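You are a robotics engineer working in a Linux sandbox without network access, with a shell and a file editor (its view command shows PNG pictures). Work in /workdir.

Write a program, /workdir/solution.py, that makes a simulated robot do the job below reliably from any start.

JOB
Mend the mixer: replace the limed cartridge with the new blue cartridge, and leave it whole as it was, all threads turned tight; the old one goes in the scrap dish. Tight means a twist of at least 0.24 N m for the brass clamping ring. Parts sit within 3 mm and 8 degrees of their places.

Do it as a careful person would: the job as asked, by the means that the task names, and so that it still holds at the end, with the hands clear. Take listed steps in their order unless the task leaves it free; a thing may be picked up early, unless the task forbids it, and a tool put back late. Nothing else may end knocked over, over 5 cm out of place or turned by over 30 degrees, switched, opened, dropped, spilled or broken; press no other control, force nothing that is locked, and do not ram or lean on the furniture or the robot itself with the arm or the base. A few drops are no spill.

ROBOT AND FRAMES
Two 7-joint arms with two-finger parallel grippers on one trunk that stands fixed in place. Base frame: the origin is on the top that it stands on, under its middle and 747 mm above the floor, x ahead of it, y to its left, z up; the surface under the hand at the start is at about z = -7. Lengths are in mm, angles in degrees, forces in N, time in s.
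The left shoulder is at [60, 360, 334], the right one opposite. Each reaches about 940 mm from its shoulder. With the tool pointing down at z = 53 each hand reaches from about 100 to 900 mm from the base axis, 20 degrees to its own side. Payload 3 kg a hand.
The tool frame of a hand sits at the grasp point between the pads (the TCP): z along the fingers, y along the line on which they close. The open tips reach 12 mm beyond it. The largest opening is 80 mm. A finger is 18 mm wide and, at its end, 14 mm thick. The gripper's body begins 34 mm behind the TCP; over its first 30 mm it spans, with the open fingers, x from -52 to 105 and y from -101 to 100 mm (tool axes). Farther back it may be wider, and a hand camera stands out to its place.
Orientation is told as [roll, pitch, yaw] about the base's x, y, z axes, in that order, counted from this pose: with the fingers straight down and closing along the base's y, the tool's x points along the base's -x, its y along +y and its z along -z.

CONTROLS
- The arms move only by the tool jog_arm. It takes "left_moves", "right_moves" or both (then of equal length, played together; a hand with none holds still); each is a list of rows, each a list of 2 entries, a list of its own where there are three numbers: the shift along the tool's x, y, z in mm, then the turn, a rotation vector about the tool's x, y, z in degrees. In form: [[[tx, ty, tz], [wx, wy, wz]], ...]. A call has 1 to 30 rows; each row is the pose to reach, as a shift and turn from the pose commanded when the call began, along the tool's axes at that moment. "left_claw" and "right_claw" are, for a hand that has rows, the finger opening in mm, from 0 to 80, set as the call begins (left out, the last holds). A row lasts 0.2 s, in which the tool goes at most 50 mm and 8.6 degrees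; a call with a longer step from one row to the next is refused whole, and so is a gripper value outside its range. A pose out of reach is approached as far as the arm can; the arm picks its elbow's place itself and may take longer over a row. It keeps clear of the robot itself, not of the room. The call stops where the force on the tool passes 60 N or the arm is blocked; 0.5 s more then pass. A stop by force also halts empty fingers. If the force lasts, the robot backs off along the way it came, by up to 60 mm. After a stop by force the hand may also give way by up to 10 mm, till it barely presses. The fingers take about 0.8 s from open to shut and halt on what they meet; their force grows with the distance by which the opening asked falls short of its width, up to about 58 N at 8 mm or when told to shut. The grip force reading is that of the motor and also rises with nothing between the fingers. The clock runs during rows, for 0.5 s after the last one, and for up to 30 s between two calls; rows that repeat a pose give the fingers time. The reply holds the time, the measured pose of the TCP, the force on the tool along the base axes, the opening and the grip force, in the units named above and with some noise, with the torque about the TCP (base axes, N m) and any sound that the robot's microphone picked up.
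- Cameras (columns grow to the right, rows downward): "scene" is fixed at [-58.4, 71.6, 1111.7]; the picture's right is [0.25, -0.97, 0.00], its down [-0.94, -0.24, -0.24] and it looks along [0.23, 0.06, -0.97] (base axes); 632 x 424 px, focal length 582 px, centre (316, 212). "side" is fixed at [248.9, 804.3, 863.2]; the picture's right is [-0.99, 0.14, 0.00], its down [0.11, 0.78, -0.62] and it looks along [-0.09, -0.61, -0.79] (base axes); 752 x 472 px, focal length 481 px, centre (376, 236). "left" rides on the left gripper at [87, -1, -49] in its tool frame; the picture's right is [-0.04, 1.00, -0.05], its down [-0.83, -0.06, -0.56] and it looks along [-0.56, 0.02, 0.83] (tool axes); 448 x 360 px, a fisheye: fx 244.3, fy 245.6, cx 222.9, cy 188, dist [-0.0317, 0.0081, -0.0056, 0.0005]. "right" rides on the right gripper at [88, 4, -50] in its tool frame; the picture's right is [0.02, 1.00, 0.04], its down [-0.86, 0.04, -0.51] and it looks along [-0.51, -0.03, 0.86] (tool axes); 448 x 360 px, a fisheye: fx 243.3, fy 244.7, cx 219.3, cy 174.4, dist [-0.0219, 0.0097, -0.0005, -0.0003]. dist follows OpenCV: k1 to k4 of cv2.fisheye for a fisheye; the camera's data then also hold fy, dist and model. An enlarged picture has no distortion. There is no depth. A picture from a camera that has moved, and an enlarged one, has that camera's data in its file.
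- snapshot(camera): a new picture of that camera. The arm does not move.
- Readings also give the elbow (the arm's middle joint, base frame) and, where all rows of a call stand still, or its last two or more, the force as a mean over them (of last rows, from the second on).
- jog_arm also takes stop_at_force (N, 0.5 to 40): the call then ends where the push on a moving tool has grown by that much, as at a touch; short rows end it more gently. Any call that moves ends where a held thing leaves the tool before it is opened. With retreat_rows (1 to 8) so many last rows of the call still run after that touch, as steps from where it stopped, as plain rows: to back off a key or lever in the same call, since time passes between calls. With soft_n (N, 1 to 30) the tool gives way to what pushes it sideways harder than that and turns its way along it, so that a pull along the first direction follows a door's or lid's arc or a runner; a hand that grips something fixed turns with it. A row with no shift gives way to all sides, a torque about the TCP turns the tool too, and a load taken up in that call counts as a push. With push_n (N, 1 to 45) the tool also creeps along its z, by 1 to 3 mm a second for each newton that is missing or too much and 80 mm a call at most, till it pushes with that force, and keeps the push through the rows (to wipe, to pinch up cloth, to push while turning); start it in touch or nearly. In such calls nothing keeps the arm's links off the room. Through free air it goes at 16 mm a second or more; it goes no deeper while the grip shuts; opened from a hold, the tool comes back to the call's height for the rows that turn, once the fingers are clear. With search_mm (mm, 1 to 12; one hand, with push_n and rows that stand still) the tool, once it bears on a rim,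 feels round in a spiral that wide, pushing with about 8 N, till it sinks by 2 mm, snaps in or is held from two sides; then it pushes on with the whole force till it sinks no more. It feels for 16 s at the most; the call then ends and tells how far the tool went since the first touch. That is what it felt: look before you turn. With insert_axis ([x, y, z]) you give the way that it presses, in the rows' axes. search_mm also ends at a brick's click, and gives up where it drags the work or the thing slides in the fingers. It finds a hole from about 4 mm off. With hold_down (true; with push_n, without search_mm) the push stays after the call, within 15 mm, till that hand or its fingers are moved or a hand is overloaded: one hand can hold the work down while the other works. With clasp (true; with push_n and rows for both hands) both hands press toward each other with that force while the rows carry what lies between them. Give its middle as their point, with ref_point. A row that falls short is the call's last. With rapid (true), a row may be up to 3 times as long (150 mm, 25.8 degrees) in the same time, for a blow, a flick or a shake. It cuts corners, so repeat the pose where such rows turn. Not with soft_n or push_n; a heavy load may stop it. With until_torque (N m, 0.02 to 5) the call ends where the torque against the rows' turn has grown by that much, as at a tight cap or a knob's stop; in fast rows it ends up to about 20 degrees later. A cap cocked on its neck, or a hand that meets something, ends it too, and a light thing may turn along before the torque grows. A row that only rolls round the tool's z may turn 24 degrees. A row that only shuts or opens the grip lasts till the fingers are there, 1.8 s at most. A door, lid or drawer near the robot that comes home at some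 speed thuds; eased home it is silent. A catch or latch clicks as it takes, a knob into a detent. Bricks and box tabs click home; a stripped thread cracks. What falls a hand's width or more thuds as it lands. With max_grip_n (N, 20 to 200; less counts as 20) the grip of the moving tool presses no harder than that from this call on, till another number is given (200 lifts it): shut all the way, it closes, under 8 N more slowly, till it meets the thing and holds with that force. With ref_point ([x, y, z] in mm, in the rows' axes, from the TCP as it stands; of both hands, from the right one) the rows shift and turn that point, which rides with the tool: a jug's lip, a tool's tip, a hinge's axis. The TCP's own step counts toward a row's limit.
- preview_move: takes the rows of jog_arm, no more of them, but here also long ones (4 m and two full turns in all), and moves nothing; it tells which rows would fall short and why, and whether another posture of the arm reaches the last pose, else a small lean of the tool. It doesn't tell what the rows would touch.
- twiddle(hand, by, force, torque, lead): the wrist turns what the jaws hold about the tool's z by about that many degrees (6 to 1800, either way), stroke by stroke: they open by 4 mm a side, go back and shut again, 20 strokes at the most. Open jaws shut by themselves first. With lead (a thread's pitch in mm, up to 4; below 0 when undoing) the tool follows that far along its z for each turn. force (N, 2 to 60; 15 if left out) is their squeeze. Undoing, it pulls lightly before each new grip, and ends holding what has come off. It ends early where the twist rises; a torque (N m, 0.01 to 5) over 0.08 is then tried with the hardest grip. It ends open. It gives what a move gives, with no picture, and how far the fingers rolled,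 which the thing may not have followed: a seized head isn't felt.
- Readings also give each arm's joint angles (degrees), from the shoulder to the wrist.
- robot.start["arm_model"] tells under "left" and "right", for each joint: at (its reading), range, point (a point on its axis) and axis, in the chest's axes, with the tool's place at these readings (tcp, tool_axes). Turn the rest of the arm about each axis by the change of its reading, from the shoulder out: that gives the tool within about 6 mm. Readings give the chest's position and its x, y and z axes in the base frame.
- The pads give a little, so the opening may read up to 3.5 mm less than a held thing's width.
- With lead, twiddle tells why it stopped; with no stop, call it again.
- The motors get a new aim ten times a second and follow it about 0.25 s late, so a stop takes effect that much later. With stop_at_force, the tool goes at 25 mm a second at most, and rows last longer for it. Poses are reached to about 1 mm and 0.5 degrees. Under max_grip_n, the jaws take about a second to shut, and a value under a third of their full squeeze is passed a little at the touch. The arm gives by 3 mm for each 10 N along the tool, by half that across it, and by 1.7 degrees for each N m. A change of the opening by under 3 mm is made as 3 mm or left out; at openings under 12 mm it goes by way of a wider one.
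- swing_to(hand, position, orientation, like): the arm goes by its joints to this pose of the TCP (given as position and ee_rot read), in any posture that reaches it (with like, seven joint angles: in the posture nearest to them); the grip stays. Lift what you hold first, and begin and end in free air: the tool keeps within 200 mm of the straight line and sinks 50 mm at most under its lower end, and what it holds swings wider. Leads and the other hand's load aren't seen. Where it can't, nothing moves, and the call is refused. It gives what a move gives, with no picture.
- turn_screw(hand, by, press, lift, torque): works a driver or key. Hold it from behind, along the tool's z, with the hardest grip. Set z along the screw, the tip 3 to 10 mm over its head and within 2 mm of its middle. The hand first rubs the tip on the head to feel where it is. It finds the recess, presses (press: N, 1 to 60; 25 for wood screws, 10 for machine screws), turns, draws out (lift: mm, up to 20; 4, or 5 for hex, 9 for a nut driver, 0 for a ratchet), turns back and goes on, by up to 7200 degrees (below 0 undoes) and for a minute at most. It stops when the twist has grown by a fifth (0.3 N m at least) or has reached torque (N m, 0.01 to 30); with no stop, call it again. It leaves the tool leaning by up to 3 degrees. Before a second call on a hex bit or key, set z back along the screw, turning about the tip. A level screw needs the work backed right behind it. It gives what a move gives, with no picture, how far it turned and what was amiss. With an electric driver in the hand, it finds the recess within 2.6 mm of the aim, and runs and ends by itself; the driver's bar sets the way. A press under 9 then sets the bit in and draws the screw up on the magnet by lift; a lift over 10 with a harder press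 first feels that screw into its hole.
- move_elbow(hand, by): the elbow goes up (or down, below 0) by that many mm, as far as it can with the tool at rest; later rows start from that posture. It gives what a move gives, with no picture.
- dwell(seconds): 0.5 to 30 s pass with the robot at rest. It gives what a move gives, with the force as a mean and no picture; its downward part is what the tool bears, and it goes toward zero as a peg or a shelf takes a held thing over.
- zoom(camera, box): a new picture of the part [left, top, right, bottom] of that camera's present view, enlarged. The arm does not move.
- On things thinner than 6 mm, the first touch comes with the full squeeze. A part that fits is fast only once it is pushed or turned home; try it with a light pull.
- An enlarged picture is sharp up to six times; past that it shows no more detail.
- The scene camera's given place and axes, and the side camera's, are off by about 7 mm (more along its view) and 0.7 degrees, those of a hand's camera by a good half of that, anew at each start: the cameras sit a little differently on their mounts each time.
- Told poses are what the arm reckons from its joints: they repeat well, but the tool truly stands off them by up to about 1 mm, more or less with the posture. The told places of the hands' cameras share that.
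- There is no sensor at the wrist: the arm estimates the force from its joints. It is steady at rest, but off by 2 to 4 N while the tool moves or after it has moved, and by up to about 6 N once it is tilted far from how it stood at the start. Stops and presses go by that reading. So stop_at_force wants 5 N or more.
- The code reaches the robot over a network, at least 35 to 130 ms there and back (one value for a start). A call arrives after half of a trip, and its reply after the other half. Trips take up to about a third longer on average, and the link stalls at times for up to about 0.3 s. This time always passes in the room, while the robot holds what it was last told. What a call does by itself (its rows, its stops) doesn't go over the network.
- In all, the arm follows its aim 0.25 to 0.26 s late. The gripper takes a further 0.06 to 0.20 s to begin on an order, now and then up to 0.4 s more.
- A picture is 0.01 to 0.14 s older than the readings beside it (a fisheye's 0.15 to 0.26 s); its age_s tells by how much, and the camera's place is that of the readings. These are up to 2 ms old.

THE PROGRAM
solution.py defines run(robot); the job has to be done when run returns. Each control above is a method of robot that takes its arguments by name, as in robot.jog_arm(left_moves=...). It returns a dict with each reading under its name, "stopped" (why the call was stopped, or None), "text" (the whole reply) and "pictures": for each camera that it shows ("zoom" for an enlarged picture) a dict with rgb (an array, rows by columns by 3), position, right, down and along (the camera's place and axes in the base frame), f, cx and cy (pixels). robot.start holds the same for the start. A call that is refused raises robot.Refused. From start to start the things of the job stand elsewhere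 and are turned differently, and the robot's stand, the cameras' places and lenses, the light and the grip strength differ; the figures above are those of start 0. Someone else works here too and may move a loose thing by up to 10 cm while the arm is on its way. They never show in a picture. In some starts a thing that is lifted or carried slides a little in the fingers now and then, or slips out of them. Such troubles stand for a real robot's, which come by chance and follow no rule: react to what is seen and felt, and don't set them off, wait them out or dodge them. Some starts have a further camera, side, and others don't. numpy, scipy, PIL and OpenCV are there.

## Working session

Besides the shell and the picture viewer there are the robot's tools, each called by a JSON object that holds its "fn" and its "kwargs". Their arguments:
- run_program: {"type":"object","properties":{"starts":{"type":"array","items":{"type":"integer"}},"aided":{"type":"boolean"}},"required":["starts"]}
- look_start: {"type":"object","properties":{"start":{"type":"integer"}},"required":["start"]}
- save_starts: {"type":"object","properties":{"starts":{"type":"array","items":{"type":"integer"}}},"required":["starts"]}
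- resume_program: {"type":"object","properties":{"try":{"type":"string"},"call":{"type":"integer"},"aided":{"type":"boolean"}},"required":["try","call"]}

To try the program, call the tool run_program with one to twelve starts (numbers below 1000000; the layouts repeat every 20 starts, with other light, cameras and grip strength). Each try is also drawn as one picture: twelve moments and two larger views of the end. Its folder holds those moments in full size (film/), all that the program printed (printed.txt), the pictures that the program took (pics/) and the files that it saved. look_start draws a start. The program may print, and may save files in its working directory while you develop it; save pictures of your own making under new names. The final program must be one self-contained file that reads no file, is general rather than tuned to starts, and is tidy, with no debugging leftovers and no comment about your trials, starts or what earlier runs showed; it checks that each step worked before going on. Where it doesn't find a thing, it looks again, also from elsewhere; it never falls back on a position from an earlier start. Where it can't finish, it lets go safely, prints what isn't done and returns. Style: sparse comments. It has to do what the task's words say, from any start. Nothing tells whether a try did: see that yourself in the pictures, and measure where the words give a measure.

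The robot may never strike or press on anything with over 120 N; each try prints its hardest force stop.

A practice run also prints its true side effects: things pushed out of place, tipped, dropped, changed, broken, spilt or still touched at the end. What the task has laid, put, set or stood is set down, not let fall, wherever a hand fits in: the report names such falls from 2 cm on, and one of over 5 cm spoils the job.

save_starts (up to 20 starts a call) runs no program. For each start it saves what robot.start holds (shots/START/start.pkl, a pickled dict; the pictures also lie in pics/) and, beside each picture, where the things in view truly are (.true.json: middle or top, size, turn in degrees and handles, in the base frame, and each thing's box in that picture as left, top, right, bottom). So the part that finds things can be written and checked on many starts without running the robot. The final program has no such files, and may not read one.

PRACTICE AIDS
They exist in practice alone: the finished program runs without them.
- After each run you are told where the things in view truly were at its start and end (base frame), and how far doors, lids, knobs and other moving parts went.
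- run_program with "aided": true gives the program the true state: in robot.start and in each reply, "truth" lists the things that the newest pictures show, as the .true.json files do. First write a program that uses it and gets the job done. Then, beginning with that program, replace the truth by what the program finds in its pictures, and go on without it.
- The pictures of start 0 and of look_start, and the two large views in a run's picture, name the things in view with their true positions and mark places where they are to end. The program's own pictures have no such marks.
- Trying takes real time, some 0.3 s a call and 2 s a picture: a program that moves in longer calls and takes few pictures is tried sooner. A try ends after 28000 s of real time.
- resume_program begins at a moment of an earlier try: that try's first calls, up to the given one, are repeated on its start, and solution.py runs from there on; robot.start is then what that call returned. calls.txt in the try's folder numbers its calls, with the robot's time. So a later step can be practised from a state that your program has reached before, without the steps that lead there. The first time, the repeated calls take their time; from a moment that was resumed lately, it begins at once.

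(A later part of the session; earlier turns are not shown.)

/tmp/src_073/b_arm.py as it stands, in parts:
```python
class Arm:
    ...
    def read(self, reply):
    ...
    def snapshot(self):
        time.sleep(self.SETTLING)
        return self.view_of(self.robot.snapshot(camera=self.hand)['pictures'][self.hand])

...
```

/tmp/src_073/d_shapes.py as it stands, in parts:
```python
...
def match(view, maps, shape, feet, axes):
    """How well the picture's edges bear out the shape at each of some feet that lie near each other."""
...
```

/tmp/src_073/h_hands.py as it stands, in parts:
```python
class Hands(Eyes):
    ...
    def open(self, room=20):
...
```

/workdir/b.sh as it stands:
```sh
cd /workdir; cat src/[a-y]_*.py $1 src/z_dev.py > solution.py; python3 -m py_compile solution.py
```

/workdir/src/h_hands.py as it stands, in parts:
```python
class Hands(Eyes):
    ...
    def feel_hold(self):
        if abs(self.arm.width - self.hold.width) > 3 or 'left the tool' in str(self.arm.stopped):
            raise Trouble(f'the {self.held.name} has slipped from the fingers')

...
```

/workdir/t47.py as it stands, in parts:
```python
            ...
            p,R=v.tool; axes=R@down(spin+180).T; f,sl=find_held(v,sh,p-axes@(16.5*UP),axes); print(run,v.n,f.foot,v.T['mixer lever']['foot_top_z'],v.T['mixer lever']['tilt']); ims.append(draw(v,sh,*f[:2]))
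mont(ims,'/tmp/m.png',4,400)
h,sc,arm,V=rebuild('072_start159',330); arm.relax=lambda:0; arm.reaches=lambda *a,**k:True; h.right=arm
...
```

View /workdir/runs/074_start172/film.png

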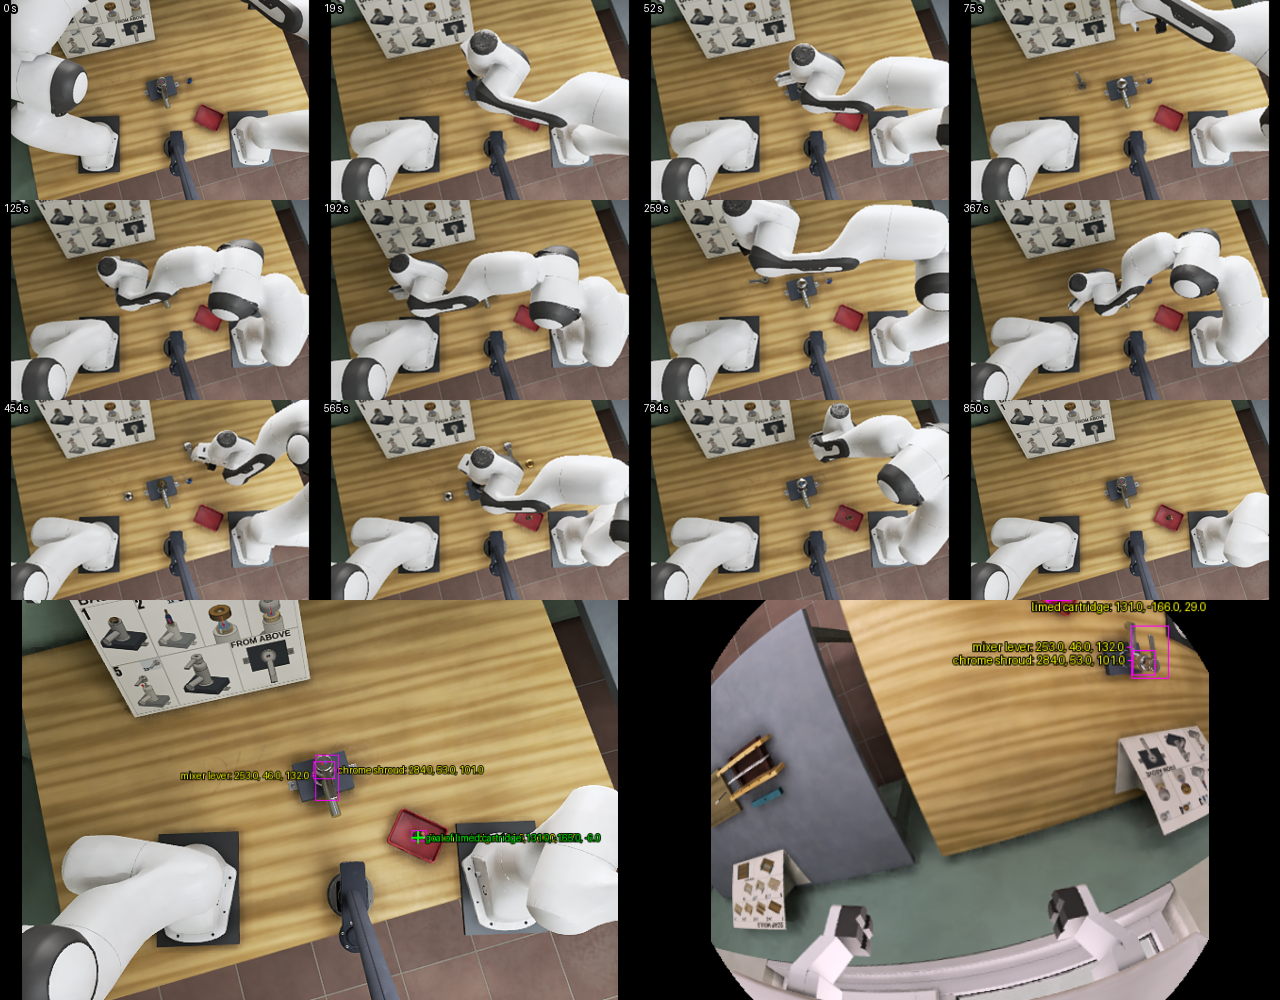

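```bash
cd /workdir && cat > t48.py <<'E'
import sys,glob,re,cv2,numpy as np
# t48.py run:from:to ... : zoom pictures between two times
rows=[]
for a in sys.argv[1:]:
    r,t0,t1=a.split(':'); t0=float(t0); t1=float(t1)
    calls=[l.split() for l in open(f'runs/{r}/calls.txt')]
    times=[float(c[1]) for c in calls if c[3]=='zoom']
    fs=sorted(glob.glob(f'runs/{r}/pics/*_zoom.png'))
    assert len(fs)==len(times),(len(fs),len(times))
    ims=[]
    for f,t in zip(fs,times):
        if t0<=t<=t1 and len(ims)<7:
            im=cv2.resize(cv2.imread(f),(220,220),interpolation=cv2.INTER_AREA)
            cv2.putText(im,f'{r[-3:]} {t:.0f}s',(4,16),0,0.55,(0,255,0),2); ims.append(im)
    ims+=[np.zeros((220,220,3),np.uint8)]*(7-len(ims))
    rows.append(np.hstack(ims))
cv2.imwrite('/tmp/m.png',np.vstack(rows))
E
python3 t48.py 074_start171:50:135 074_start172:55:150 074_start172:150:280 074_start179:55:135
```

```text
(no output)
```

View /tmp/m.png

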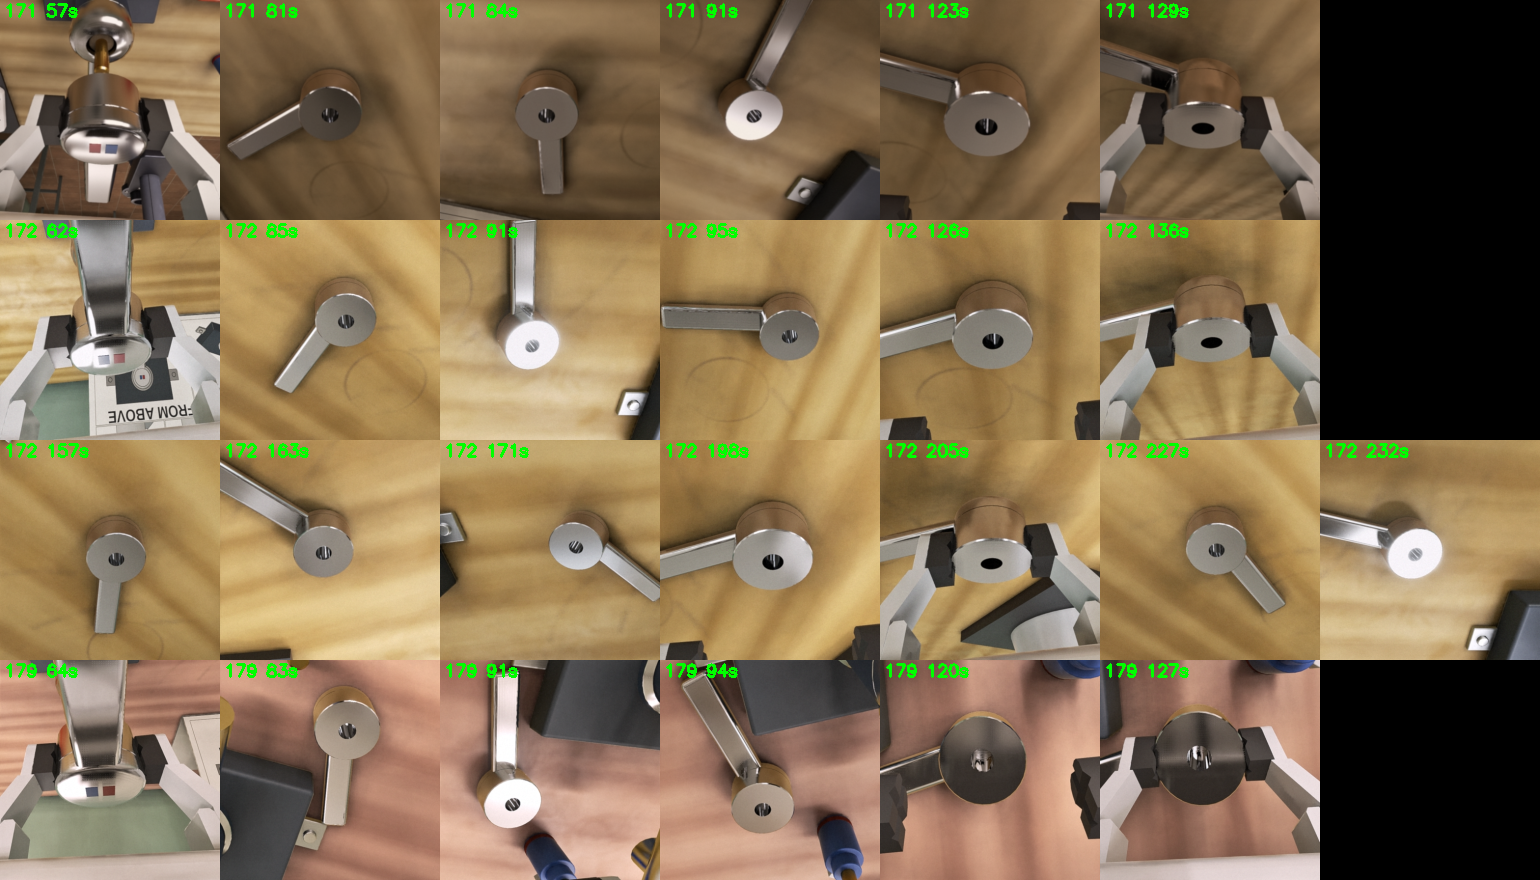

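```bash
cd /workdir && md5sum solution.py /tmp/solution_074.py && awk '($2>55 && $2<76)||($2>124 && $2<146)||($2>196 && $2<216)||($2>265 && $2<300){printf "%s:%s:%s ",$1,$2,substr($4,1,4)}' runs/074_start172/calls.txt; echo; cat src/z_dev.py; cat lg.sh
```

```text
e50780945725b184b7c4559641878df8  solution.py
e50780945725b184b7c4559641878df8  /tmp/solution_074.py
43:55.6:jog_ 44:56.4:jog_ 45:57.2:jog_ 46:59.0:jog_ 47:59.8:jog_ 48:60.6:jog_ 49:62.0:jog_ 50:62.5:zoom 51:62.9:prev 52:66.0:jog_ 53:66.9:jog_ 54:69.3:jog_ 55:72.9:jog_ 56:73.5:snap 57:75.3:jog_ 58:75.8:snap 74:125.0:jog_ 75:125.5:zoom 76:128.5:jog_ 77:129.6:jog_ 78:130.4:jog_ 79:131.2:jog_ 80:132.0:jog_ 81:132.8:jog_ 82:134.2:jog_ 83:135.4:jog_ 84:135.9:zoom 85:136.3:prev 86:136.4:prev 87:138.8:jog_ 88:139.6:jog_ 89:140.8:jog_ 90:144.8:jog_ 91:145.3:snap 107:197.0:jog_ 108:197.5:zoom 109:200.6:jog_ 110:201.6:jog_ 111:203.5:jog_ 112:204.7:jog_ 113:205.2:zoom 114:205.7:prev 115:205.8:prev 116:207.1:jog_ 117:207.9:jog_ 118:209.9:jog_ 119:214.6:jog_ 120:215.1:snap 138:266.3:jog_ 139:266.8:zoom 140:269.9:jog_ 141:270.9:jog_ 142:272.3:jog_ 143:273.5:jog_ 144:274.0:zoom 145:274.4:prev 146:274.6:prev 147:281.2:jog_ 148:283.4:jog_ 149:284.2:jog_ 150:285.0:jog_ 151:285.5:zoom 152:292.1:jog_ 153:297.5:jog_ 154:298.5:jog_ 155:299.7:jog_ 

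# ---------------------------------------------------------------- DEV ONLY
import pickle, sys, traceback, time
np.set_printoptions(precision=1, suppress=True, linewidth=220)
DEV = dict(views=[], truth={}, log=[], n=0, t=0)
def _who():
    f = sys._getframe(2); out = []
    while f and len(out) < 4:
        if f.f_code.co_qualname.startswith(('Job.', 'Bench.', 'Hands.', 'Eyes.', 'dev_')): out.append(f.f_code.co_name)
        f = f.f_back
    return '<'.join(out)
class Spy:
    def __init__(s, robot):
        s._r = robot; s.start = robot.start; s.Refused = robot.Refused; s._note(robot.start)
    def _note(s, r):
        ch = []
        for t in r.get('truth', []):
            t = {k: v for k, v in t.items() if k not in ('box', 'boxes')}
            if DEV['truth'].get(t['name']) != t:
                ch.append('%s %s y%s t%s z%s' % (t['name'], t.get('centre', t.get('top')), t.get('yaw'), t.get('tilt'), t.get('foot_top_z')))
            DEV['truth'][t['name']] = t
        return ch
    def __getattr__(s, name):
        def call(**kw):
            who = _who(); DEV['n'] += 1
            try: r = getattr(s._r, name)(**kw)
            except s.Refused as e:
                DEV['log'].append(f"{DEV['n']} {who} {name} REFUSED {e}"); raise
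            ch = s._note(r); line = f"{DEV['n']} {who} {name}"
            hands = [h for h in ('left', 'right') if h + '_moves' in kw or kw.get('hand') == h]
            if name == 'preview_move': line += ' ' + hands[0] + ' ' + r['text'][:150].replace('\n', ' ')
            else:
                for h in hands:
                    DEV['t'] = r['time_s']
                    o = {k: (round(v, 1) if isinstance(v, float) else v) for k, v in kw.items() if 'moves' not in k}
                    line += f" {h[0]} t{r['time_s']} {o or ''} p{r[h+'_position']} {r[h+'_ee_rot']} F{r[h+'_force']} Tz{r[h+'_wrist_torque'][2]} w{r[h+'_grip_width']}/{r[h+'_grip_force']} q{np.round(r[h+'_joint angles']).astype(int).tolist()} {(r['stopped'] or '')[:100]} {r.get('heard','')}"
            DEV['log'].append(line)
            for c in ch: DEV['log'].append('        T ' + c)
            return r
        return call
_view_init = View.__init__
def _vi(self, picture):
    _view_init(self, picture)
    if sys._getframe(1).f_code.co_name not in ('look', '__init__'):
        DEV['views'].append((_who(), DEV['n'], dict(DEV['truth']), self.__dict__))
View.__init__ = _vi
def dbg(*a):
    (print(*a) if str(a[0]).startswith(('DONE','TROUBLE','Trace','!')) and 'dropped:' not in str(a) and not (a[0]=='!' and 'NAMES' in globals()) else 0); DEV['log'].append('#### ' + ' '.join(map(str, a)))
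_run = globals().get('dev_run', globals().get('run'))
def run(robot):
    try: _run(Spy(robot))
    except Exception: dbg(traceback.format_exc()[-1500:])
    open('log.txt', 'w').write('\n'.join(DEV['log']) + '\n')
    pickle.dump([(w, n, t, {k: d[k] for k in ('lens', 'eye', 'axes', 'tool', 'opening')}) for w, n, t, d in DEV['views']], open('views.pkl', 'wb'))
    print('calls', DEV['n'], 'time', DEV['t'])
# lg.sh rundir from to : log lines, shortened
sed -n "$2,$3p" runs/$1/log.txt | sed 's/ q\[[^]]*\] / /; s/jog_arm r//; s/<attempt[a-z_<]*//; s/<<lambda>//; s/stopped in row [0-9]* (right hand)/STOP/' | cut -c1-${4:-190}
```

```bash
cd /workdir && sh b.sh && for d in runs/0{67,69,71,72,73}_*; do n=$(grep -c 'slipped from' $d/printed.txt); [ $n -gt 0 ] && echo "$d: $(grep -o 'the [a-z ]* has slipped' $d/printed.txt | sed 's/ has slipped//; s/the //' | tr '\n' ',')"; done; ls -d runs/0{67,69,71,72,73}_* | wc -l
```

```text
41
```

{"fn": "run_program", "kwargs": {"starts": [172,171], "aided": true}}

```text
start 172: the program ran to its end; ended at 587 s after 383 calls; force stops 0; side effects: none; picture: runs/075_start172/film.png
truly, at the start (base frame, mm): blue cartridge middle [313.0, -82.0, 25.0], turned -164.0 degrees; chrome shroud middle [284.0, 53.0, 101.0], turned -76.0 degrees; mixer lever middle [253.0, 46.0, 132.0], turned -76.0 degrees; scrap dish top [131.0, -165.0, -6.0], turned -118.0 degrees; basin mixer leaflet middle [595.0, 315.0, 132.0], turned -79.0 degrees
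truly, at the end (base frame, mm): blue cartridge middle [282.0, 53.0, 101.0], turned -76.0 degrees; chrome shroud middle [284.0, 53.0, 101.0], turned -76.0 degrees; mixer lever middle [253.0, 46.0, 132.0], turned -77.0 degrees; limed cartridge middle [131.0, -167.0, 29.0], turned -1.0 degrees; scrap dish top [131.0, -165.0, -6.0], turned -118.0 degrees
The mixer is mended, and the limed cartridge is in the scrap dish.
DONE
calls 383 time 586.6

start 171: the program ran to its end; ended at 570 s after 385 calls; force stops 0; side effects: none; picture: runs/075_start171/film.png
truly, at the start (base frame, mm): blue cartridge middle [162.0, -100.0, 33.0], turned -84.0 degrees; chrome shroud middle [288.0, 96.0, 113.0], turned -89.0 degrees; mixer lever middle [255.0, 95.0, 145.0], turned -89.0 degrees; scrap dish top [319.0, -75.0, 0.0], turned -92.0 degrees; basin mixer leaflet middle [572.0, 296.0, 138.0], turned -103.0 degrees
truly, at the end (base frame, mm): blue cartridge middle [286.0, 96.0, 113.0], turned -89.0 degrees; chrome shroud middle [288.0, 96.0, 113.0], turned -89.0 degrees; mixer lever middle [255.0, 95.0, 145.0], turned -88.0 degrees; limed cartridge middle [315.0, -73.0, 37.0], turned -88.0 degrees; scrap dish top [319.0, -75.0, 0.0], turned -92.0 degrees
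The mixer is mended, and the limed cartridge is in the scrap dish.
DONE
calls 385 time 569.6
```

```bash
cd /workdir && for d in runs/0{67,69,71,72,73}_*; do n=$(grep -c '^!' $d/printed.txt); [ $n -gt 0 ] && echo "${d##*/}: $(grep '^!' $d/printed.txt | cut -c1-110 | tr '\n' '|')"; done; echo; grep -l 'left the tool' runs/*/log.txt | tr '\n' ' '
```

```text
067_start130: ! step: the lever has moved|
067_start131: ! step: the right hand was stopped in row 5 (right hand): the held thing left the tool; the commanded pose is |
067_start133: ! step: the limed cartridge does not come up|
069_start133: ! step: something is under the lever|
071_start141: ! step: the ring does not come up|
072_start154: ! step: the right hand was stopped in row 15 (right hand): the held thing left the tool; the commanded pose is|
072_start156: ! step: the fingers have missed the ring|
072_start158: ! step: the ring has moved|
072_start159: ! step: something is under the lever|! step: the right hand was stopped in row 11 (right hand): the held thing left the tool; the commanded pose is|! step: there is no good hold on the blue cartridge|! step: there is no good hold on the blue cartridge|! step: there is no good hold on the blue cartridge|! step: there is no good hold on the blue cartridge|! step: there is no good hold on the blue cartridge|
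072_start161: ! step: the shroud has moved|
073_start168: ! step: the ring has moved|
```

```bash
cd /workdir && for d in runs/070_* runs/074_*; do echo "${d##*/}: $(wc -l < $d/calls.txt) calls; snapshots at $(awk '$4=="snapshot" && $2>20{printf "%d ",$2}' $d/calls.txt | cut -c1-120)"; done
```

```text
070_start138: 404 calls; snapshots at 229 256 639 
070_start139: 394 calls; snapshots at 229 254 611 
070_start140: 423 calls; snapshots at 237 241 270 539 541 544 683 
070_start141: 522 calls; snapshots at 192 194 198 379 383 423 745 747 750 890 
070_start142: 465 calls; snapshots at 226 248 453 455 458 728 
070_start143: 943 calls; snapshots at 235 280 342 345 347 1213 1215 1218 2139 2141 2144 2509 
070_start144: 420 calls; snapshots at 217 240 344 346 349 635 
070_start145: 479 calls; snapshots at 99 102 104 248 273 333 335 338 679 
070_start146: 383 calls; snapshots at 230 251 575 
070_start147: 484 calls; snapshots at 220 244 616 618 621 695 
070_start148: 442 calls; snapshots at 212 235 274 277 279 743 
070_start149: 444 calls; snapshots at 231 263 602 604 607 684 
074_start169: 433 calls; snapshots at 237 272 661 
074_start170: 390 calls; snapshots at 199 224 345 347 350 586 
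074_start171: 492 calls; snapshots at 69 72 74 319 321 324 369 391 774 
074_start172: 495 calls; snapshots at 73 75 78 145 147 150 215 217 220 484 517 842 
074_start173: 391 calls; snapshots at 227 249 581 
074_start174: 362 calls; snapshots at 222 252 556 
074_start175: 411 calls; snapshots at 204 208 244 593 
074_start176: 411 calls; snapshots at 221 250 602 
074_start177: 388 calls; snapshots at 232 284 624 
074_start178: 430 calls; snapshots at 209 235 550 552 555 698 
074_start179: 480 calls; snapshots at 72 74 76 349 372 740 
074_start180: 447 calls; snapshots at 243 265 388 391 393 677 
```

```bash
cd /workdir && cat > t49.py <<'E'
import glob,re
for f in sorted(glob.glob('runs/*/log.txt')):
    L=open(f).read().split('\n'); out=[]; part=''; inside=False
    for i,l in enumerate(L):
        m=re.match(r'#### plan (\w+)',l)
        if m: part=m[1]
        if 'turn_over' in l and 'carry' in l and 'jog_arm r' in l:
            w=re.search(r' w([\d.]+)/([\d.]+)',l)
            if not inside:
                prev=[x for x in L[max(0,i-60):i] if 'jog_arm r' in x][-1]
                w0=re.search(r' w([\d.]+)/([\d.]+)',prev)
                out.append([part,w0[1],w[1],''])
            inside=True
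            out[-1][2]=w[1]
            if 'left the tool' in l: out[-1][3]='LOST'
        elif re.match(r'\d',l) and 'turn_over' not in l: inside=False
    if out: print(f[5:-8],' | '.join(' '.join(o).strip() for o in out))
E
python3 t49.py
cat > solution.py <<'E'
def show(tag, r):
    print(tag, r['time_s'], r['right_position'], r['right_ee_rot'], 'w', r['right_grip_width'], r['right_grip_force'], r.get('stopped'), r.get('heard', ''),
          [(t.get('centre'), t.get('yaw'), t.get('tilt')) for t in r.get('truth', []) if 'lever' in t['name']])

def run(robot):
    show('start', robot.start)
    show('snap', robot.jog_arm(right_moves=[[[0, 0, 0], [0, 0, 0]]]))
    robot.zoom(camera='right', box=[130, 150, 310, 330])
    show('up', robot.jog_arm(right_moves=[[[0, 0, -25 * k], [0, 0, 0]] for k in range(1, 11)]))
    for n in range(3):
        show('roll', robot.jog_arm(right_moves=[[[0, 0, 0], [0, 0, 7.5 * k]] for k in (1, 2, 3, 4, 3, 2, 1, 0, -1, -2, -3, -2, -1, 0)]))
        show('side', robot.jog_arm(right_moves=[[[25 * k, 0, 0], [0, 0, 0]] for k in (1, 2, 1, 0, -1, -2, -1, 0)]))
    robot.zoom(camera='right', box=[130, 150, 310, 330])
E
```

```text
060_start78 shroud 49.8 49.8
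060_start79 shroud 50.4 50.4
060_start80 lever 40.3 40.3
060_start81 shroud 44.0 44.0
060_start84 lever 37.8 37.5 | ring 41.4 40.5
066_start114 lever 35.1 0.0 LOST | lever 35.1 35.1
```

{"fn": "resume_program", "kwargs": {"try": "074_start172", "call": 83, "aided": true}}

```text
start 172: the program ran to its end; ended at 156 s after 10 calls; force stops 0; side effects: none; picture: runs/076_start172/film.png
truly, at the start (base frame, mm): blue cartridge middle [313.0, -82.0, 25.0], turned -164.0 degrees; chrome shroud middle [284.0, 53.0, 101.0], turned -76.0 degrees; mixer lever middle [253.0, 46.0, 132.0], turned -76.0 degrees; scrap dish top [131.0, -165.0, -6.0], turned -118.0 degrees; basin mixer leaflet middle [595.0, 315.0, 132.0], turned -79.0 degrees
truly, at the end (base frame, mm): blue cartridge middle [313.0, -82.0, 25.0], turned -164.0 degrees; brass clamping ring middle [284.0, 53.0, 99.0], turned 91.0 degrees; chrome shroud middle [284.0, 53.0, 101.0], turned -76.0 degrees; mixer lever middle [416.0, 168.0, 3.0], turned -94.0 degrees; limed cartridge middle [282.0, 53.0, 101.0], turned -76.0 degrees; scrap dish top [131.0, -165.0, -6.0], turned -118.0 degrees; basin mixer leaflet middle [595.0, 315.0, 132.0], turned -79.0 degrees
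start 135.4 [300.9, 243.6, 33.0] [-1.3, -0.4, 98.1] w 35.3 42.5 None  [([329.0, 256.0, 22.0], -67.0, 180)]
snap 136.2 [300.8, 243.7, 32.9] [-1.3, -0.4, 98.2] w 35.3 41.6 None  [([329.0, 256.0, 22.0], -67.0, 180)]
up 138.5 [296.6, 242.0, 217.6] [-1.3, -0.4, 98.2] w 0.0 28.3 stopped in row 8 (right hand): the held thing left the tool; the commanded pose is now the measured one thud [([408.0, 172.0, 11.0], -98.0, 153)]
roll 141.9 [297.0, 242.1, 217.7] [-1.3, -0.4, 98.1] w 0.0 29.0 None  [([416.0, 168.0, 3.0], -94.0, 180)]
side 144.1 [296.2, 241.5, 218.1] [-1.4, -0.5, 98.3] w 0.0 28.3 None  [([416.0, 168.0, 3.0], -94.0, 180)]
roll 147.5 [296.9, 241.9, 217.7] [-1.2, -0.5, 98.0] w 0.0 29.1 None  [([416.0, 168.0, 3.0], -94.0, 180)]
side 149.9 [296.4, 241.9, 217.6] [-1.2, -0.5, 98.1] w 0.0 28.6 None  [([416.0, 168.0, 3.0], -94.0, 180)]
roll 153.3 [296.1, 242.1, 217.0] [-1.2, -0.4, 97.9] w 0.0 29.0 None  [([416.0, 168.0, 3.0], -94.0, 180)]
side 155.5 [296.4, 242.5, 218.1] [-1.2, -0.6, 98.1] w 0.0 28.5 None  [([416.0, 168.0, 3.0], -94.0, 180)]
```

```bash
cd /workdir && cat > solution.py <<'E'
def show(robot, tag, r):
    s = robot.snapshot(camera='right')
    t = [t for t in s.get('truth', []) if 'lever' in t['name']]
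    rel = [round(a - b, 1) for a, b in zip(t[0]['centre'], r['right_position'])] if t else None
    print(tag, r['time_s'], 'z', r['right_position'][2], 'w', r['right_grip_width'], r['right_grip_force'], 'rel', rel, t and t[0].get('tilt'), (r.get('stopped') or '')[30:60], r.get('heard', ''))

def run(robot):
    show(robot, 'start', robot.start)
    for n in range(2):
        show(robot, 'rest', robot.dwell(seconds=10))
    for n in range(10):
        r = robot.jog_arm(right_moves=[[[0, 0, -25], [0, 0, 0]]])
        show(robot, 'up', r)
        if r['right_grip_width'] < 5: break
E
```

```text
(no output)
```

{"fn": "resume_program", "kwargs": {"try": "074_start172", "call": 83, "aided": true}}

```text
start 172: the program ran to its end; ended at 167 s after 25 calls; force stops 0; side effects: mixer lever is still touched; picture: runs/077_start172/film.png
truly, at the start (base frame, mm): blue cartridge middle [313.0, -82.0, 25.0], turned -164.0 degrees; chrome shroud middle [284.0, 53.0, 101.0], turned -76.0 degrees; mixer lever middle [253.0, 46.0, 132.0], turned -76.0 degrees; scrap dish top [131.0, -165.0, -6.0], turned -118.0 degrees; basin mixer leaflet middle [595.0, 315.0, 132.0], turned -79.0 degrees
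truly, at the end (base frame, mm): blue cartridge middle [313.0, -82.0, 25.0], turned -164.0 degrees; brass clamping ring middle [284.0, 53.0, 99.0], turned 91.0 degrees; chrome shroud middle [284.0, 53.0, 101.0], turned -76.0 degrees; mixer lever middle [324.0, 253.0, 273.0], turned -67.0 degrees; limed cartridge middle [282.0, 53.0, 101.0], turned -76.0 degrees; scrap dish top [131.0, -165.0, -6.0], turned -118.0 degrees; basin mixer leaflet middle [595.0, 315.0, 132.0], turned -79.0 degrees
start 135.4 z 33.0 w 35.3 42.5 rel [28.1, 12.4, -11.0] 180  
rest 146.1 z 33.0 w 35.3 42.1 rel [28.2, 12.3, -11.0] 180  
rest 156.8 z 33.0 w 35.3 41.9 rel [28.2, 12.3, -11.0] 180  
up 157.8 z 58.0 w 35.3 42.3 rel [29.0, 12.4, -11.0] 180  
up 158.8 z 83.4 w 35.3 42.5 rel [28.2, 12.1, -10.4] 180  
up 159.8 z 108.1 w 35.3 42.3 rel [28.8, 11.8, -11.1] 180  
up 160.8 z 133.4 w 35.3 42.0 rel [28.5, 11.8, -11.4] 180  
up 161.8 z 158.0 w 35.3 42.5 rel [28.0, 12.0, -11.0] 180  
up 162.7 z 183.6 w 35.3 42.1 rel [28.1, 11.8, -10.6] 180  
up 163.6 z 208.2 w 35.3 42.6 rel [28.4, 12.2, -11.2] 180  
up 164.6 z 232.9 w 35.3 41.8 rel [28.8, 12.2, -10.9] 180  
up 165.5 z 257.6 w 35.3 42.2 rel [28.7, 12.4, -10.6] 180  
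up 166.4 z 283.6 w 35.3 41.6 rel [28.1, 11.7, -10.6] 180
```

```bash
cd /workdir && python3 final.py && md5sum solution.py /tmp/solution_074.py && python3 t48.py 074_start170:285:375 074_start178:493:590 074_start180:326:420 && python3 - <<'E'
import re
s=open('/workdir/t48.py').read().replace('<7','<10').replace('(7-','(10-').replace('220','170')
open('/workdir/t48.py','w').write(s)
E
python3 t48.py 074_start170:290:380 074_start178:498:595 074_start180:332:425
```

```text
1650 lines; longest 120 ; over 120: 0
e50780945725b184b7c4559641878df8  solution.py
e50780945725b184b7c4559641878df8  /tmp/solution_074.py
```

View /tmp/m.png

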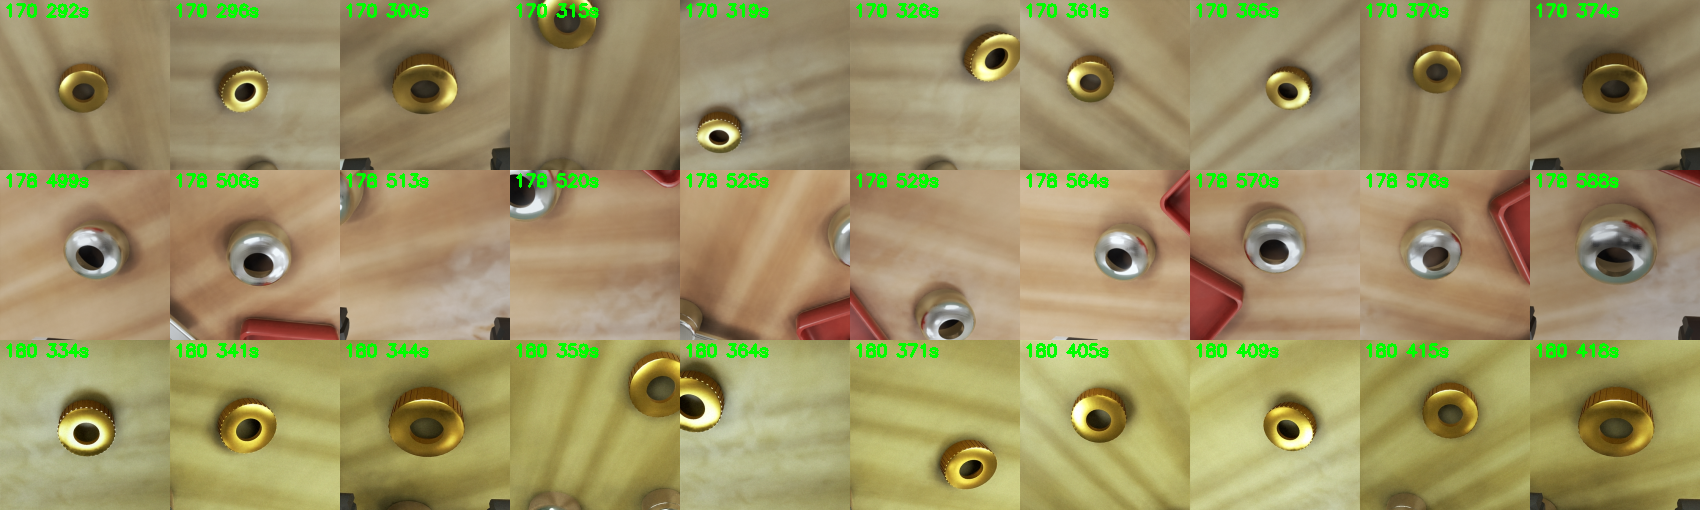

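```bash
cd /workdir && md5sum solution.py /tmp/solution_074.py && ls runs | tail -3
```

```text
e50780945725b184b7c4559641878df8  solution.py
e50780945725b184b7c4559641878df8  /tmp/solution_074.py
075_start172
076_start172
077_start172
```

{"fn": "run_program", "kwargs": {"starts": [181,182,183,184,185,186,187,188]}}

```text
start 181: the program ran to its end; ended at 601 s after 401 calls; force stops 0; side effects: none; picture: runs/078_start181/film.png
truly, at the start (base frame, mm): blue cartridge middle [325.0, 117.0, 29.0], turned -107.0 degrees; chrome shroud middle [260.0, 152.0, 105.0], turned -80.0 degrees; mixer lever middle [230.0, 147.0, 135.0], turned -80.0 degrees; scrap dish top [151.0, -195.0, -2.0], turned -88.0 degrees; basin mixer leaflet middle [580.0, 387.0, 126.0], turned -78.0 degrees
truly, at the end (base frame, mm): blue cartridge middle [258.0, 152.0, 105.0], turned -84.0 degrees; chrome shroud middle [260.0, 152.0, 105.0], turned -80.0 degrees; mixer lever middle [230.0, 146.0, 135.0], turned -79.0 degrees; limed cartridge middle [149.0, -195.0, 33.0], turned -60.0 degrees; scrap dish top [151.0, -195.0, -2.0], turned -88.0 degrees
The mixer is mended, and the limed cartridge is in the scrap dish.

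start 182: the program ran to its end; ended at 664 s after 481 calls; force stops 0; side effects: none; picture: runs/078_start182/film.png
truly, at the start (base frame, mm): blue cartridge middle [105.0, 138.0, 28.0], turned -75.0 degrees; chrome shroud middle [265.0, 206.0, 111.0], turned -82.0 degrees; mixer lever middle [232.0, 201.0, 145.0], turned -82.0 degrees; scrap dish top [211.0, -18.0, -6.0], turned -132.0 degrees; basin mixer leaflet middle [512.0, 592.0, 114.0], turned -67.0 degrees
truly, at the end (base frame, mm): blue cartridge middle [264.0, 206.0, 111.0], turned -81.0 degrees; chrome shroud middle [265.0, 206.0, 111.0], turned -82.0 degrees; mixer lever middle [232.0, 202.0, 145.0], turned -83.0 degrees; limed cartridge middle [210.0, -19.0, 32.0], turned -89.0 degrees; scrap dish top [211.0, -18.0, -6.0], turned -132.0 degrees
The mixer is mended, and the limed cartridge is in the scrap dish.

start 183: the program ran to its end; ended at 611 s after 398 calls; force stops 0; side effects: none; picture: runs/078_start183/film.png
truly, at the start (base frame, mm): blue cartridge middle [342.0, 18.0, 32.0], turned -160.0 degrees; chrome shroud middle [302.0, 124.0, 106.0], turned -93.0 degrees; mixer lever middle [272.0, 126.0, 136.0], turned -93.0 degrees; scrap dish top [208.0, -175.0, 2.0], turned -99.0 degrees; basin mixer leaflet middle [605.0, 281.0, 127.0], turned -113.0 degrees
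truly, at the end (base frame, mm): blue cartridge middle [301.0, 125.0, 106.0], turned -93.0 degrees; chrome shroud middle [302.0, 124.0, 106.0], turned -92.0 degrees; mixer lever middle [272.0, 126.0, 136.0], turned -92.0 degrees; limed cartridge middle [211.0, -174.0, 36.0], turned 93.0 degrees; scrap dish top [208.0, -175.0, 2.0], turned -99.0 degrees
The mixer is mended, and the limed cartridge is in the scrap dish.

start 184: the program ran to its end; ended at 629 s after 414 calls; force stops 0; side effects: none; picture: runs/078_start184/film.png
truly, at the start (base frame, mm): blue cartridge middle [244.0, 48.0, 34.0], turned 164.0 degrees; chrome shroud middle [304.0, 216.0, 115.0], turned -87.0 degrees; mixer lever middle [271.0, 214.0, 148.0], turned -87.0 degrees; scrap dish top [257.0, -73.0, 0.0], turned -105.0 degrees; basin mixer leaflet middle [621.0, 606.0, 128.0], turned -103.0 degrees; red scrap dish middle [257.0, -73.0, 7.0], turned -105.0 degrees
truly, at the end (base frame, mm): blue cartridge middle [303.0, 216.0, 115.0], turned -86.0 degrees; chrome shroud middle [304.0, 216.0, 115.0], turned -87.0 degrees; mixer lever middle [271.0, 215.0, 148.0], turned -87.0 degrees; limed cartridge middle [256.0, -73.0, 38.0], turned -86.0 degrees; scrap dish top [257.0, -73.0, 0.0], turned -105.0 degrees
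The mixer is mended, and the limed cartridge is in the scrap dish.

start 185: the program ran to its end; ended at 675 s after 463 calls; force stops 0; side effects: none; picture: runs/078_start185/film.png
truly, at the start (base frame, mm): blue cartridge middle [207.0, -163.0, 37.0], turned 34.0 degrees; chrome shroud middle [259.0, 57.0, 116.0], turned -77.0 degrees; mixer lever middle [228.0, 50.0, 148.0], turned -77.0 degrees; scrap dish top [406.0, 95.0, 4.0], turned -162.0 degrees; basin mixer leaflet middle [477.0, 521.0, 131.0], turned -86.0 degrees; red scrap dish middle [406.0, 95.0, 11.0], turned -162.0 degrees
truly, at the end (base frame, mm): blue cartridge middle [257.0, 56.0, 116.0], turned -76.0 degrees; chrome shroud middle [259.0, 57.0, 116.0], turned -78.0 degrees; mixer lever middle [227.0, 50.0, 148.0], turned -78.0 degrees; limed cartridge middle [405.0, 94.0, 40.0], turned -59.0 degrees; scrap dish top [406.0, 95.0, 4.0], turned -162.0 degrees
The mixer is mended, and the limed cartridge is in the scrap dish.

start 186: the program ran to its end; ended at 662 s after 406 calls; force stops 0; side effects: none; picture: runs/078_start186/film.png
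truly, at the start (base frame, mm): blue cartridge middle [162.0, 38.0, 26.0], turned 75.0 degrees; chrome shroud middle [305.0, 139.0, 101.0], turned -95.0 degrees; mixer lever middle [274.0, 141.0, 131.0], turned -95.0 degrees; scrap dish top [238.0, -96.0, -4.0], turned -120.0 degrees; basin mixer leaflet middle [660.0, 383.0, 121.0], turned -98.0 degrees
truly, at the end (base frame, mm): blue cartridge middle [303.0, 139.0, 101.0], turned -95.0 degrees; chrome shroud middle [305.0, 139.0, 101.0], turned -96.0 degrees; mixer lever middle [274.0, 141.0, 131.0], turned -95.0 degrees; limed cartridge middle [238.0, -97.0, 30.0], turned -88.0 degrees; scrap dish top [238.0, -96.0, -4.0], turned -120.0 degrees
The mixer is mended, and the limed cartridge is in the scrap dish.

start 187: the program ran to its end; ended at 761 s after 423 calls; force stops 0; side effects: none; picture: runs/078_start187/film.png
truly, at the start (base frame, mm): blue cartridge middle [142.0, 140.0, 26.0], turned -151.0 degrees; chrome shroud middle [222.0, 204.0, 104.0], turned -76.0 degrees; mixer lever middle [192.0, 196.0, 136.0], turned -76.0 degrees; scrap dish top [171.0, -70.0, -6.0], turned -42.0 degrees; basin mixer leaflet middle [440.0, 552.0, 123.0], turned -91.0 degrees
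truly, at the end (base frame, mm): blue cartridge middle [221.0, 203.0, 104.0], turned -82.0 degrees; chrome shroud middle [222.0, 204.0, 104.0], turned -76.0 degrees; mixer lever middle [192.0, 196.0, 136.0], turned -76.0 degrees; limed cartridge middle [167.0, -73.0, 30.0], turned -89.0 degrees; scrap dish top [171.0, -70.0, -6.0], turned -42.0 degrees
The mixer is mended, and the limed cartridge is in the scrap dish.

start 188: the program ran to its end; ended at 543 s after 359 calls; force stops 0; side effects: none; picture: runs/078_start188/film.png
truly, at the start (base frame, mm): blue cartridge middle [389.0, -23.0, 33.0], turned 83.0 degrees; chrome shroud middle [323.0, 91.0, 119.0], turned -95.0 degrees; mixer lever middle [288.0, 94.0, 154.0], turned -95.0 degrees; scrap dish top [215.0, -73.0, -3.0], turned -43.0 degrees; basin mixer leaflet middle [632.0, 339.0, 121.0], turned -104.0 degrees
truly, at the end (base frame, mm): blue cartridge middle [322.0, 91.0, 120.0], turned -95.0 degrees; chrome shroud middle [323.0, 91.0, 119.0], turned -95.0 degrees; mixer lever middle [288.0, 94.0, 154.0], turned -95.0 degrees; limed cartridge middle [214.0, -74.0, 37.0], turned -90.0 degrees; scrap dish top [215.0, -72.0, -3.0], turned -43.0 degrees
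The mixer is mended, and the limed cartridge is in the scrap dish.
```

```bash
cd /workdir && for d in runs/078_*; do echo "${d##*/}: snapshots at $(awk '$4=="snapshot" && $2>20{printf "%d ",$2}' $d/calls.txt | cut -c1-120)"; done; python3 - <<'E'
import glob,cv2,numpy as np
ims=[]
for d in sorted(glob.glob('runs/074_*')+glob.glob('runs/078_*')):
    fs=sorted(glob.glob(d+'/film/*.png')+glob.glob(d+'/film/*.jpg'))
    sc=[f for f in fs if cv2.imread(f).shape[:2]==cv2.imread(fs[0]).shape[:2]]
    im=cv2.imread(sc[-1]); h,w=im.shape[:2]
    im=cv2.resize(im[int(.12*h):int(.92*h),int(.18*w):int(.82*w)],(360,300),interpolation=cv2.INTER_AREA)
    cv2.putText(im,d[-3:],(4,18),0,0.6,(0,255,0),2); ims.append(im)
print([f.split('/')[-1] for f in fs])
cv2.imwrite('/tmp/m.png',np.vstack([np.hstack(ims[k:k+5]) for k in range(0,20,5)]))
E
```

```text
078_start181: snapshots at 233 237 267 596 
078_start182: snapshots at 217 241 657 
078_start183: snapshots at 245 267 605 
078_start184: snapshots at 253 275 620 
078_start185: snapshots at 230 258 538 540 543 666 
078_start186: snapshots at 234 258 370 373 376 651 
078_start187: snapshots at 222 267 750 
078_start188: snapshots at 207 230 536 
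['00_0s.png', '01_18s.png', '02_41s.png', '03_73s.png', '04_100s.png', '05_129s.png', '06_164s.png', '07_210s.png', '08_269s.png', '09_361s.png', '10_450s.png', '11_543s.png']
```

View /tmp/m.png

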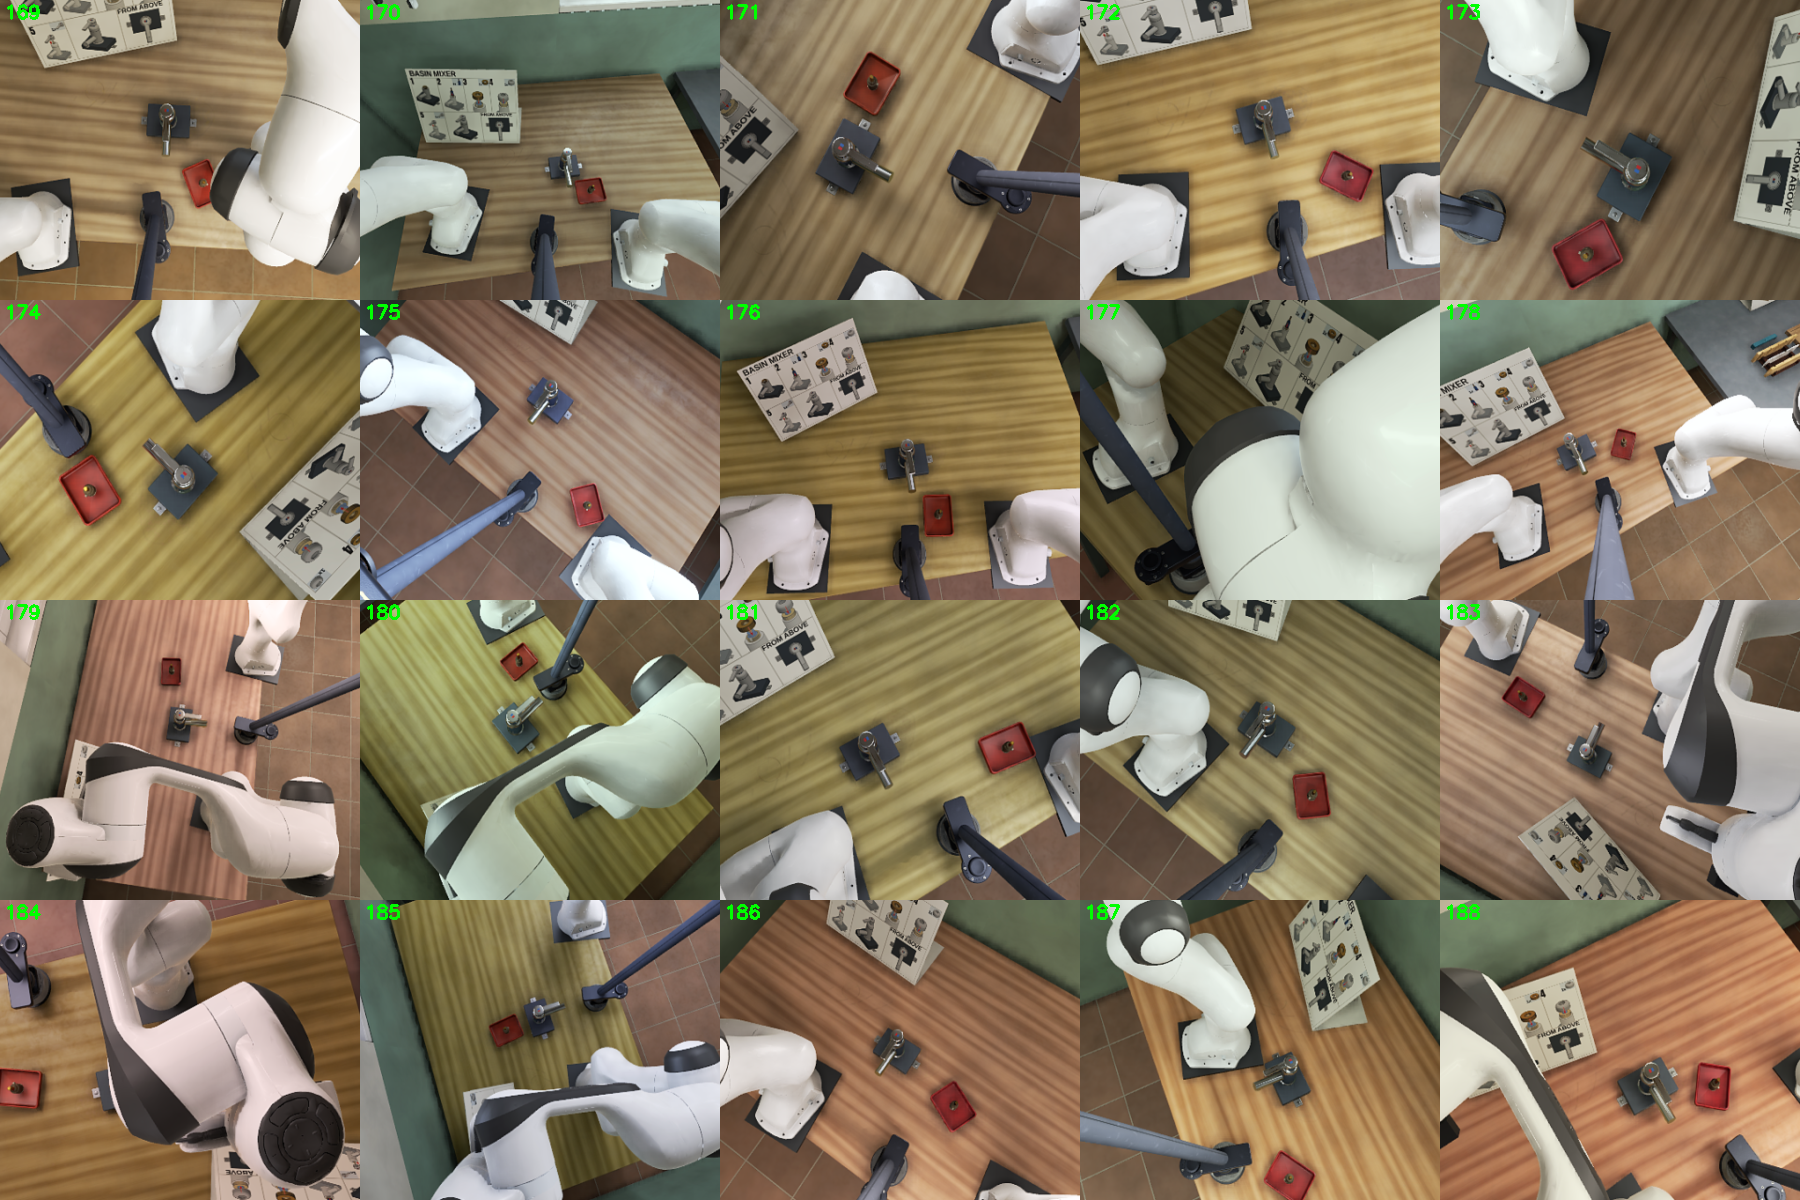

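```bash
cd /workdir && python3 t48.py 078_start185:478:575 078_start186:312:410 074_start171:300:356 && md5sum solution.py /tmp/solution_074.py && cmp solution.py runs/078_start188/solution.py && grep -c '#' solution.py && grep -nE '#|print\(' solution.py
```

```text
e50780945725b184b7c4559641878df8  solution.py
e50780945725b184b7c4559641878df8  /tmp/solution_074.py
4
314:# The red and the blue mark on the lever's cap: distance from the axis, half width, half length.
578:    # The views disagree by a millimetre or so, so each one judges the fit by itself.
784:# The tool's pose in a part's frame, and the part's width there.
818:    # Heights over the table in the whole mixer, at scale 1.
1650:    print(report)
```

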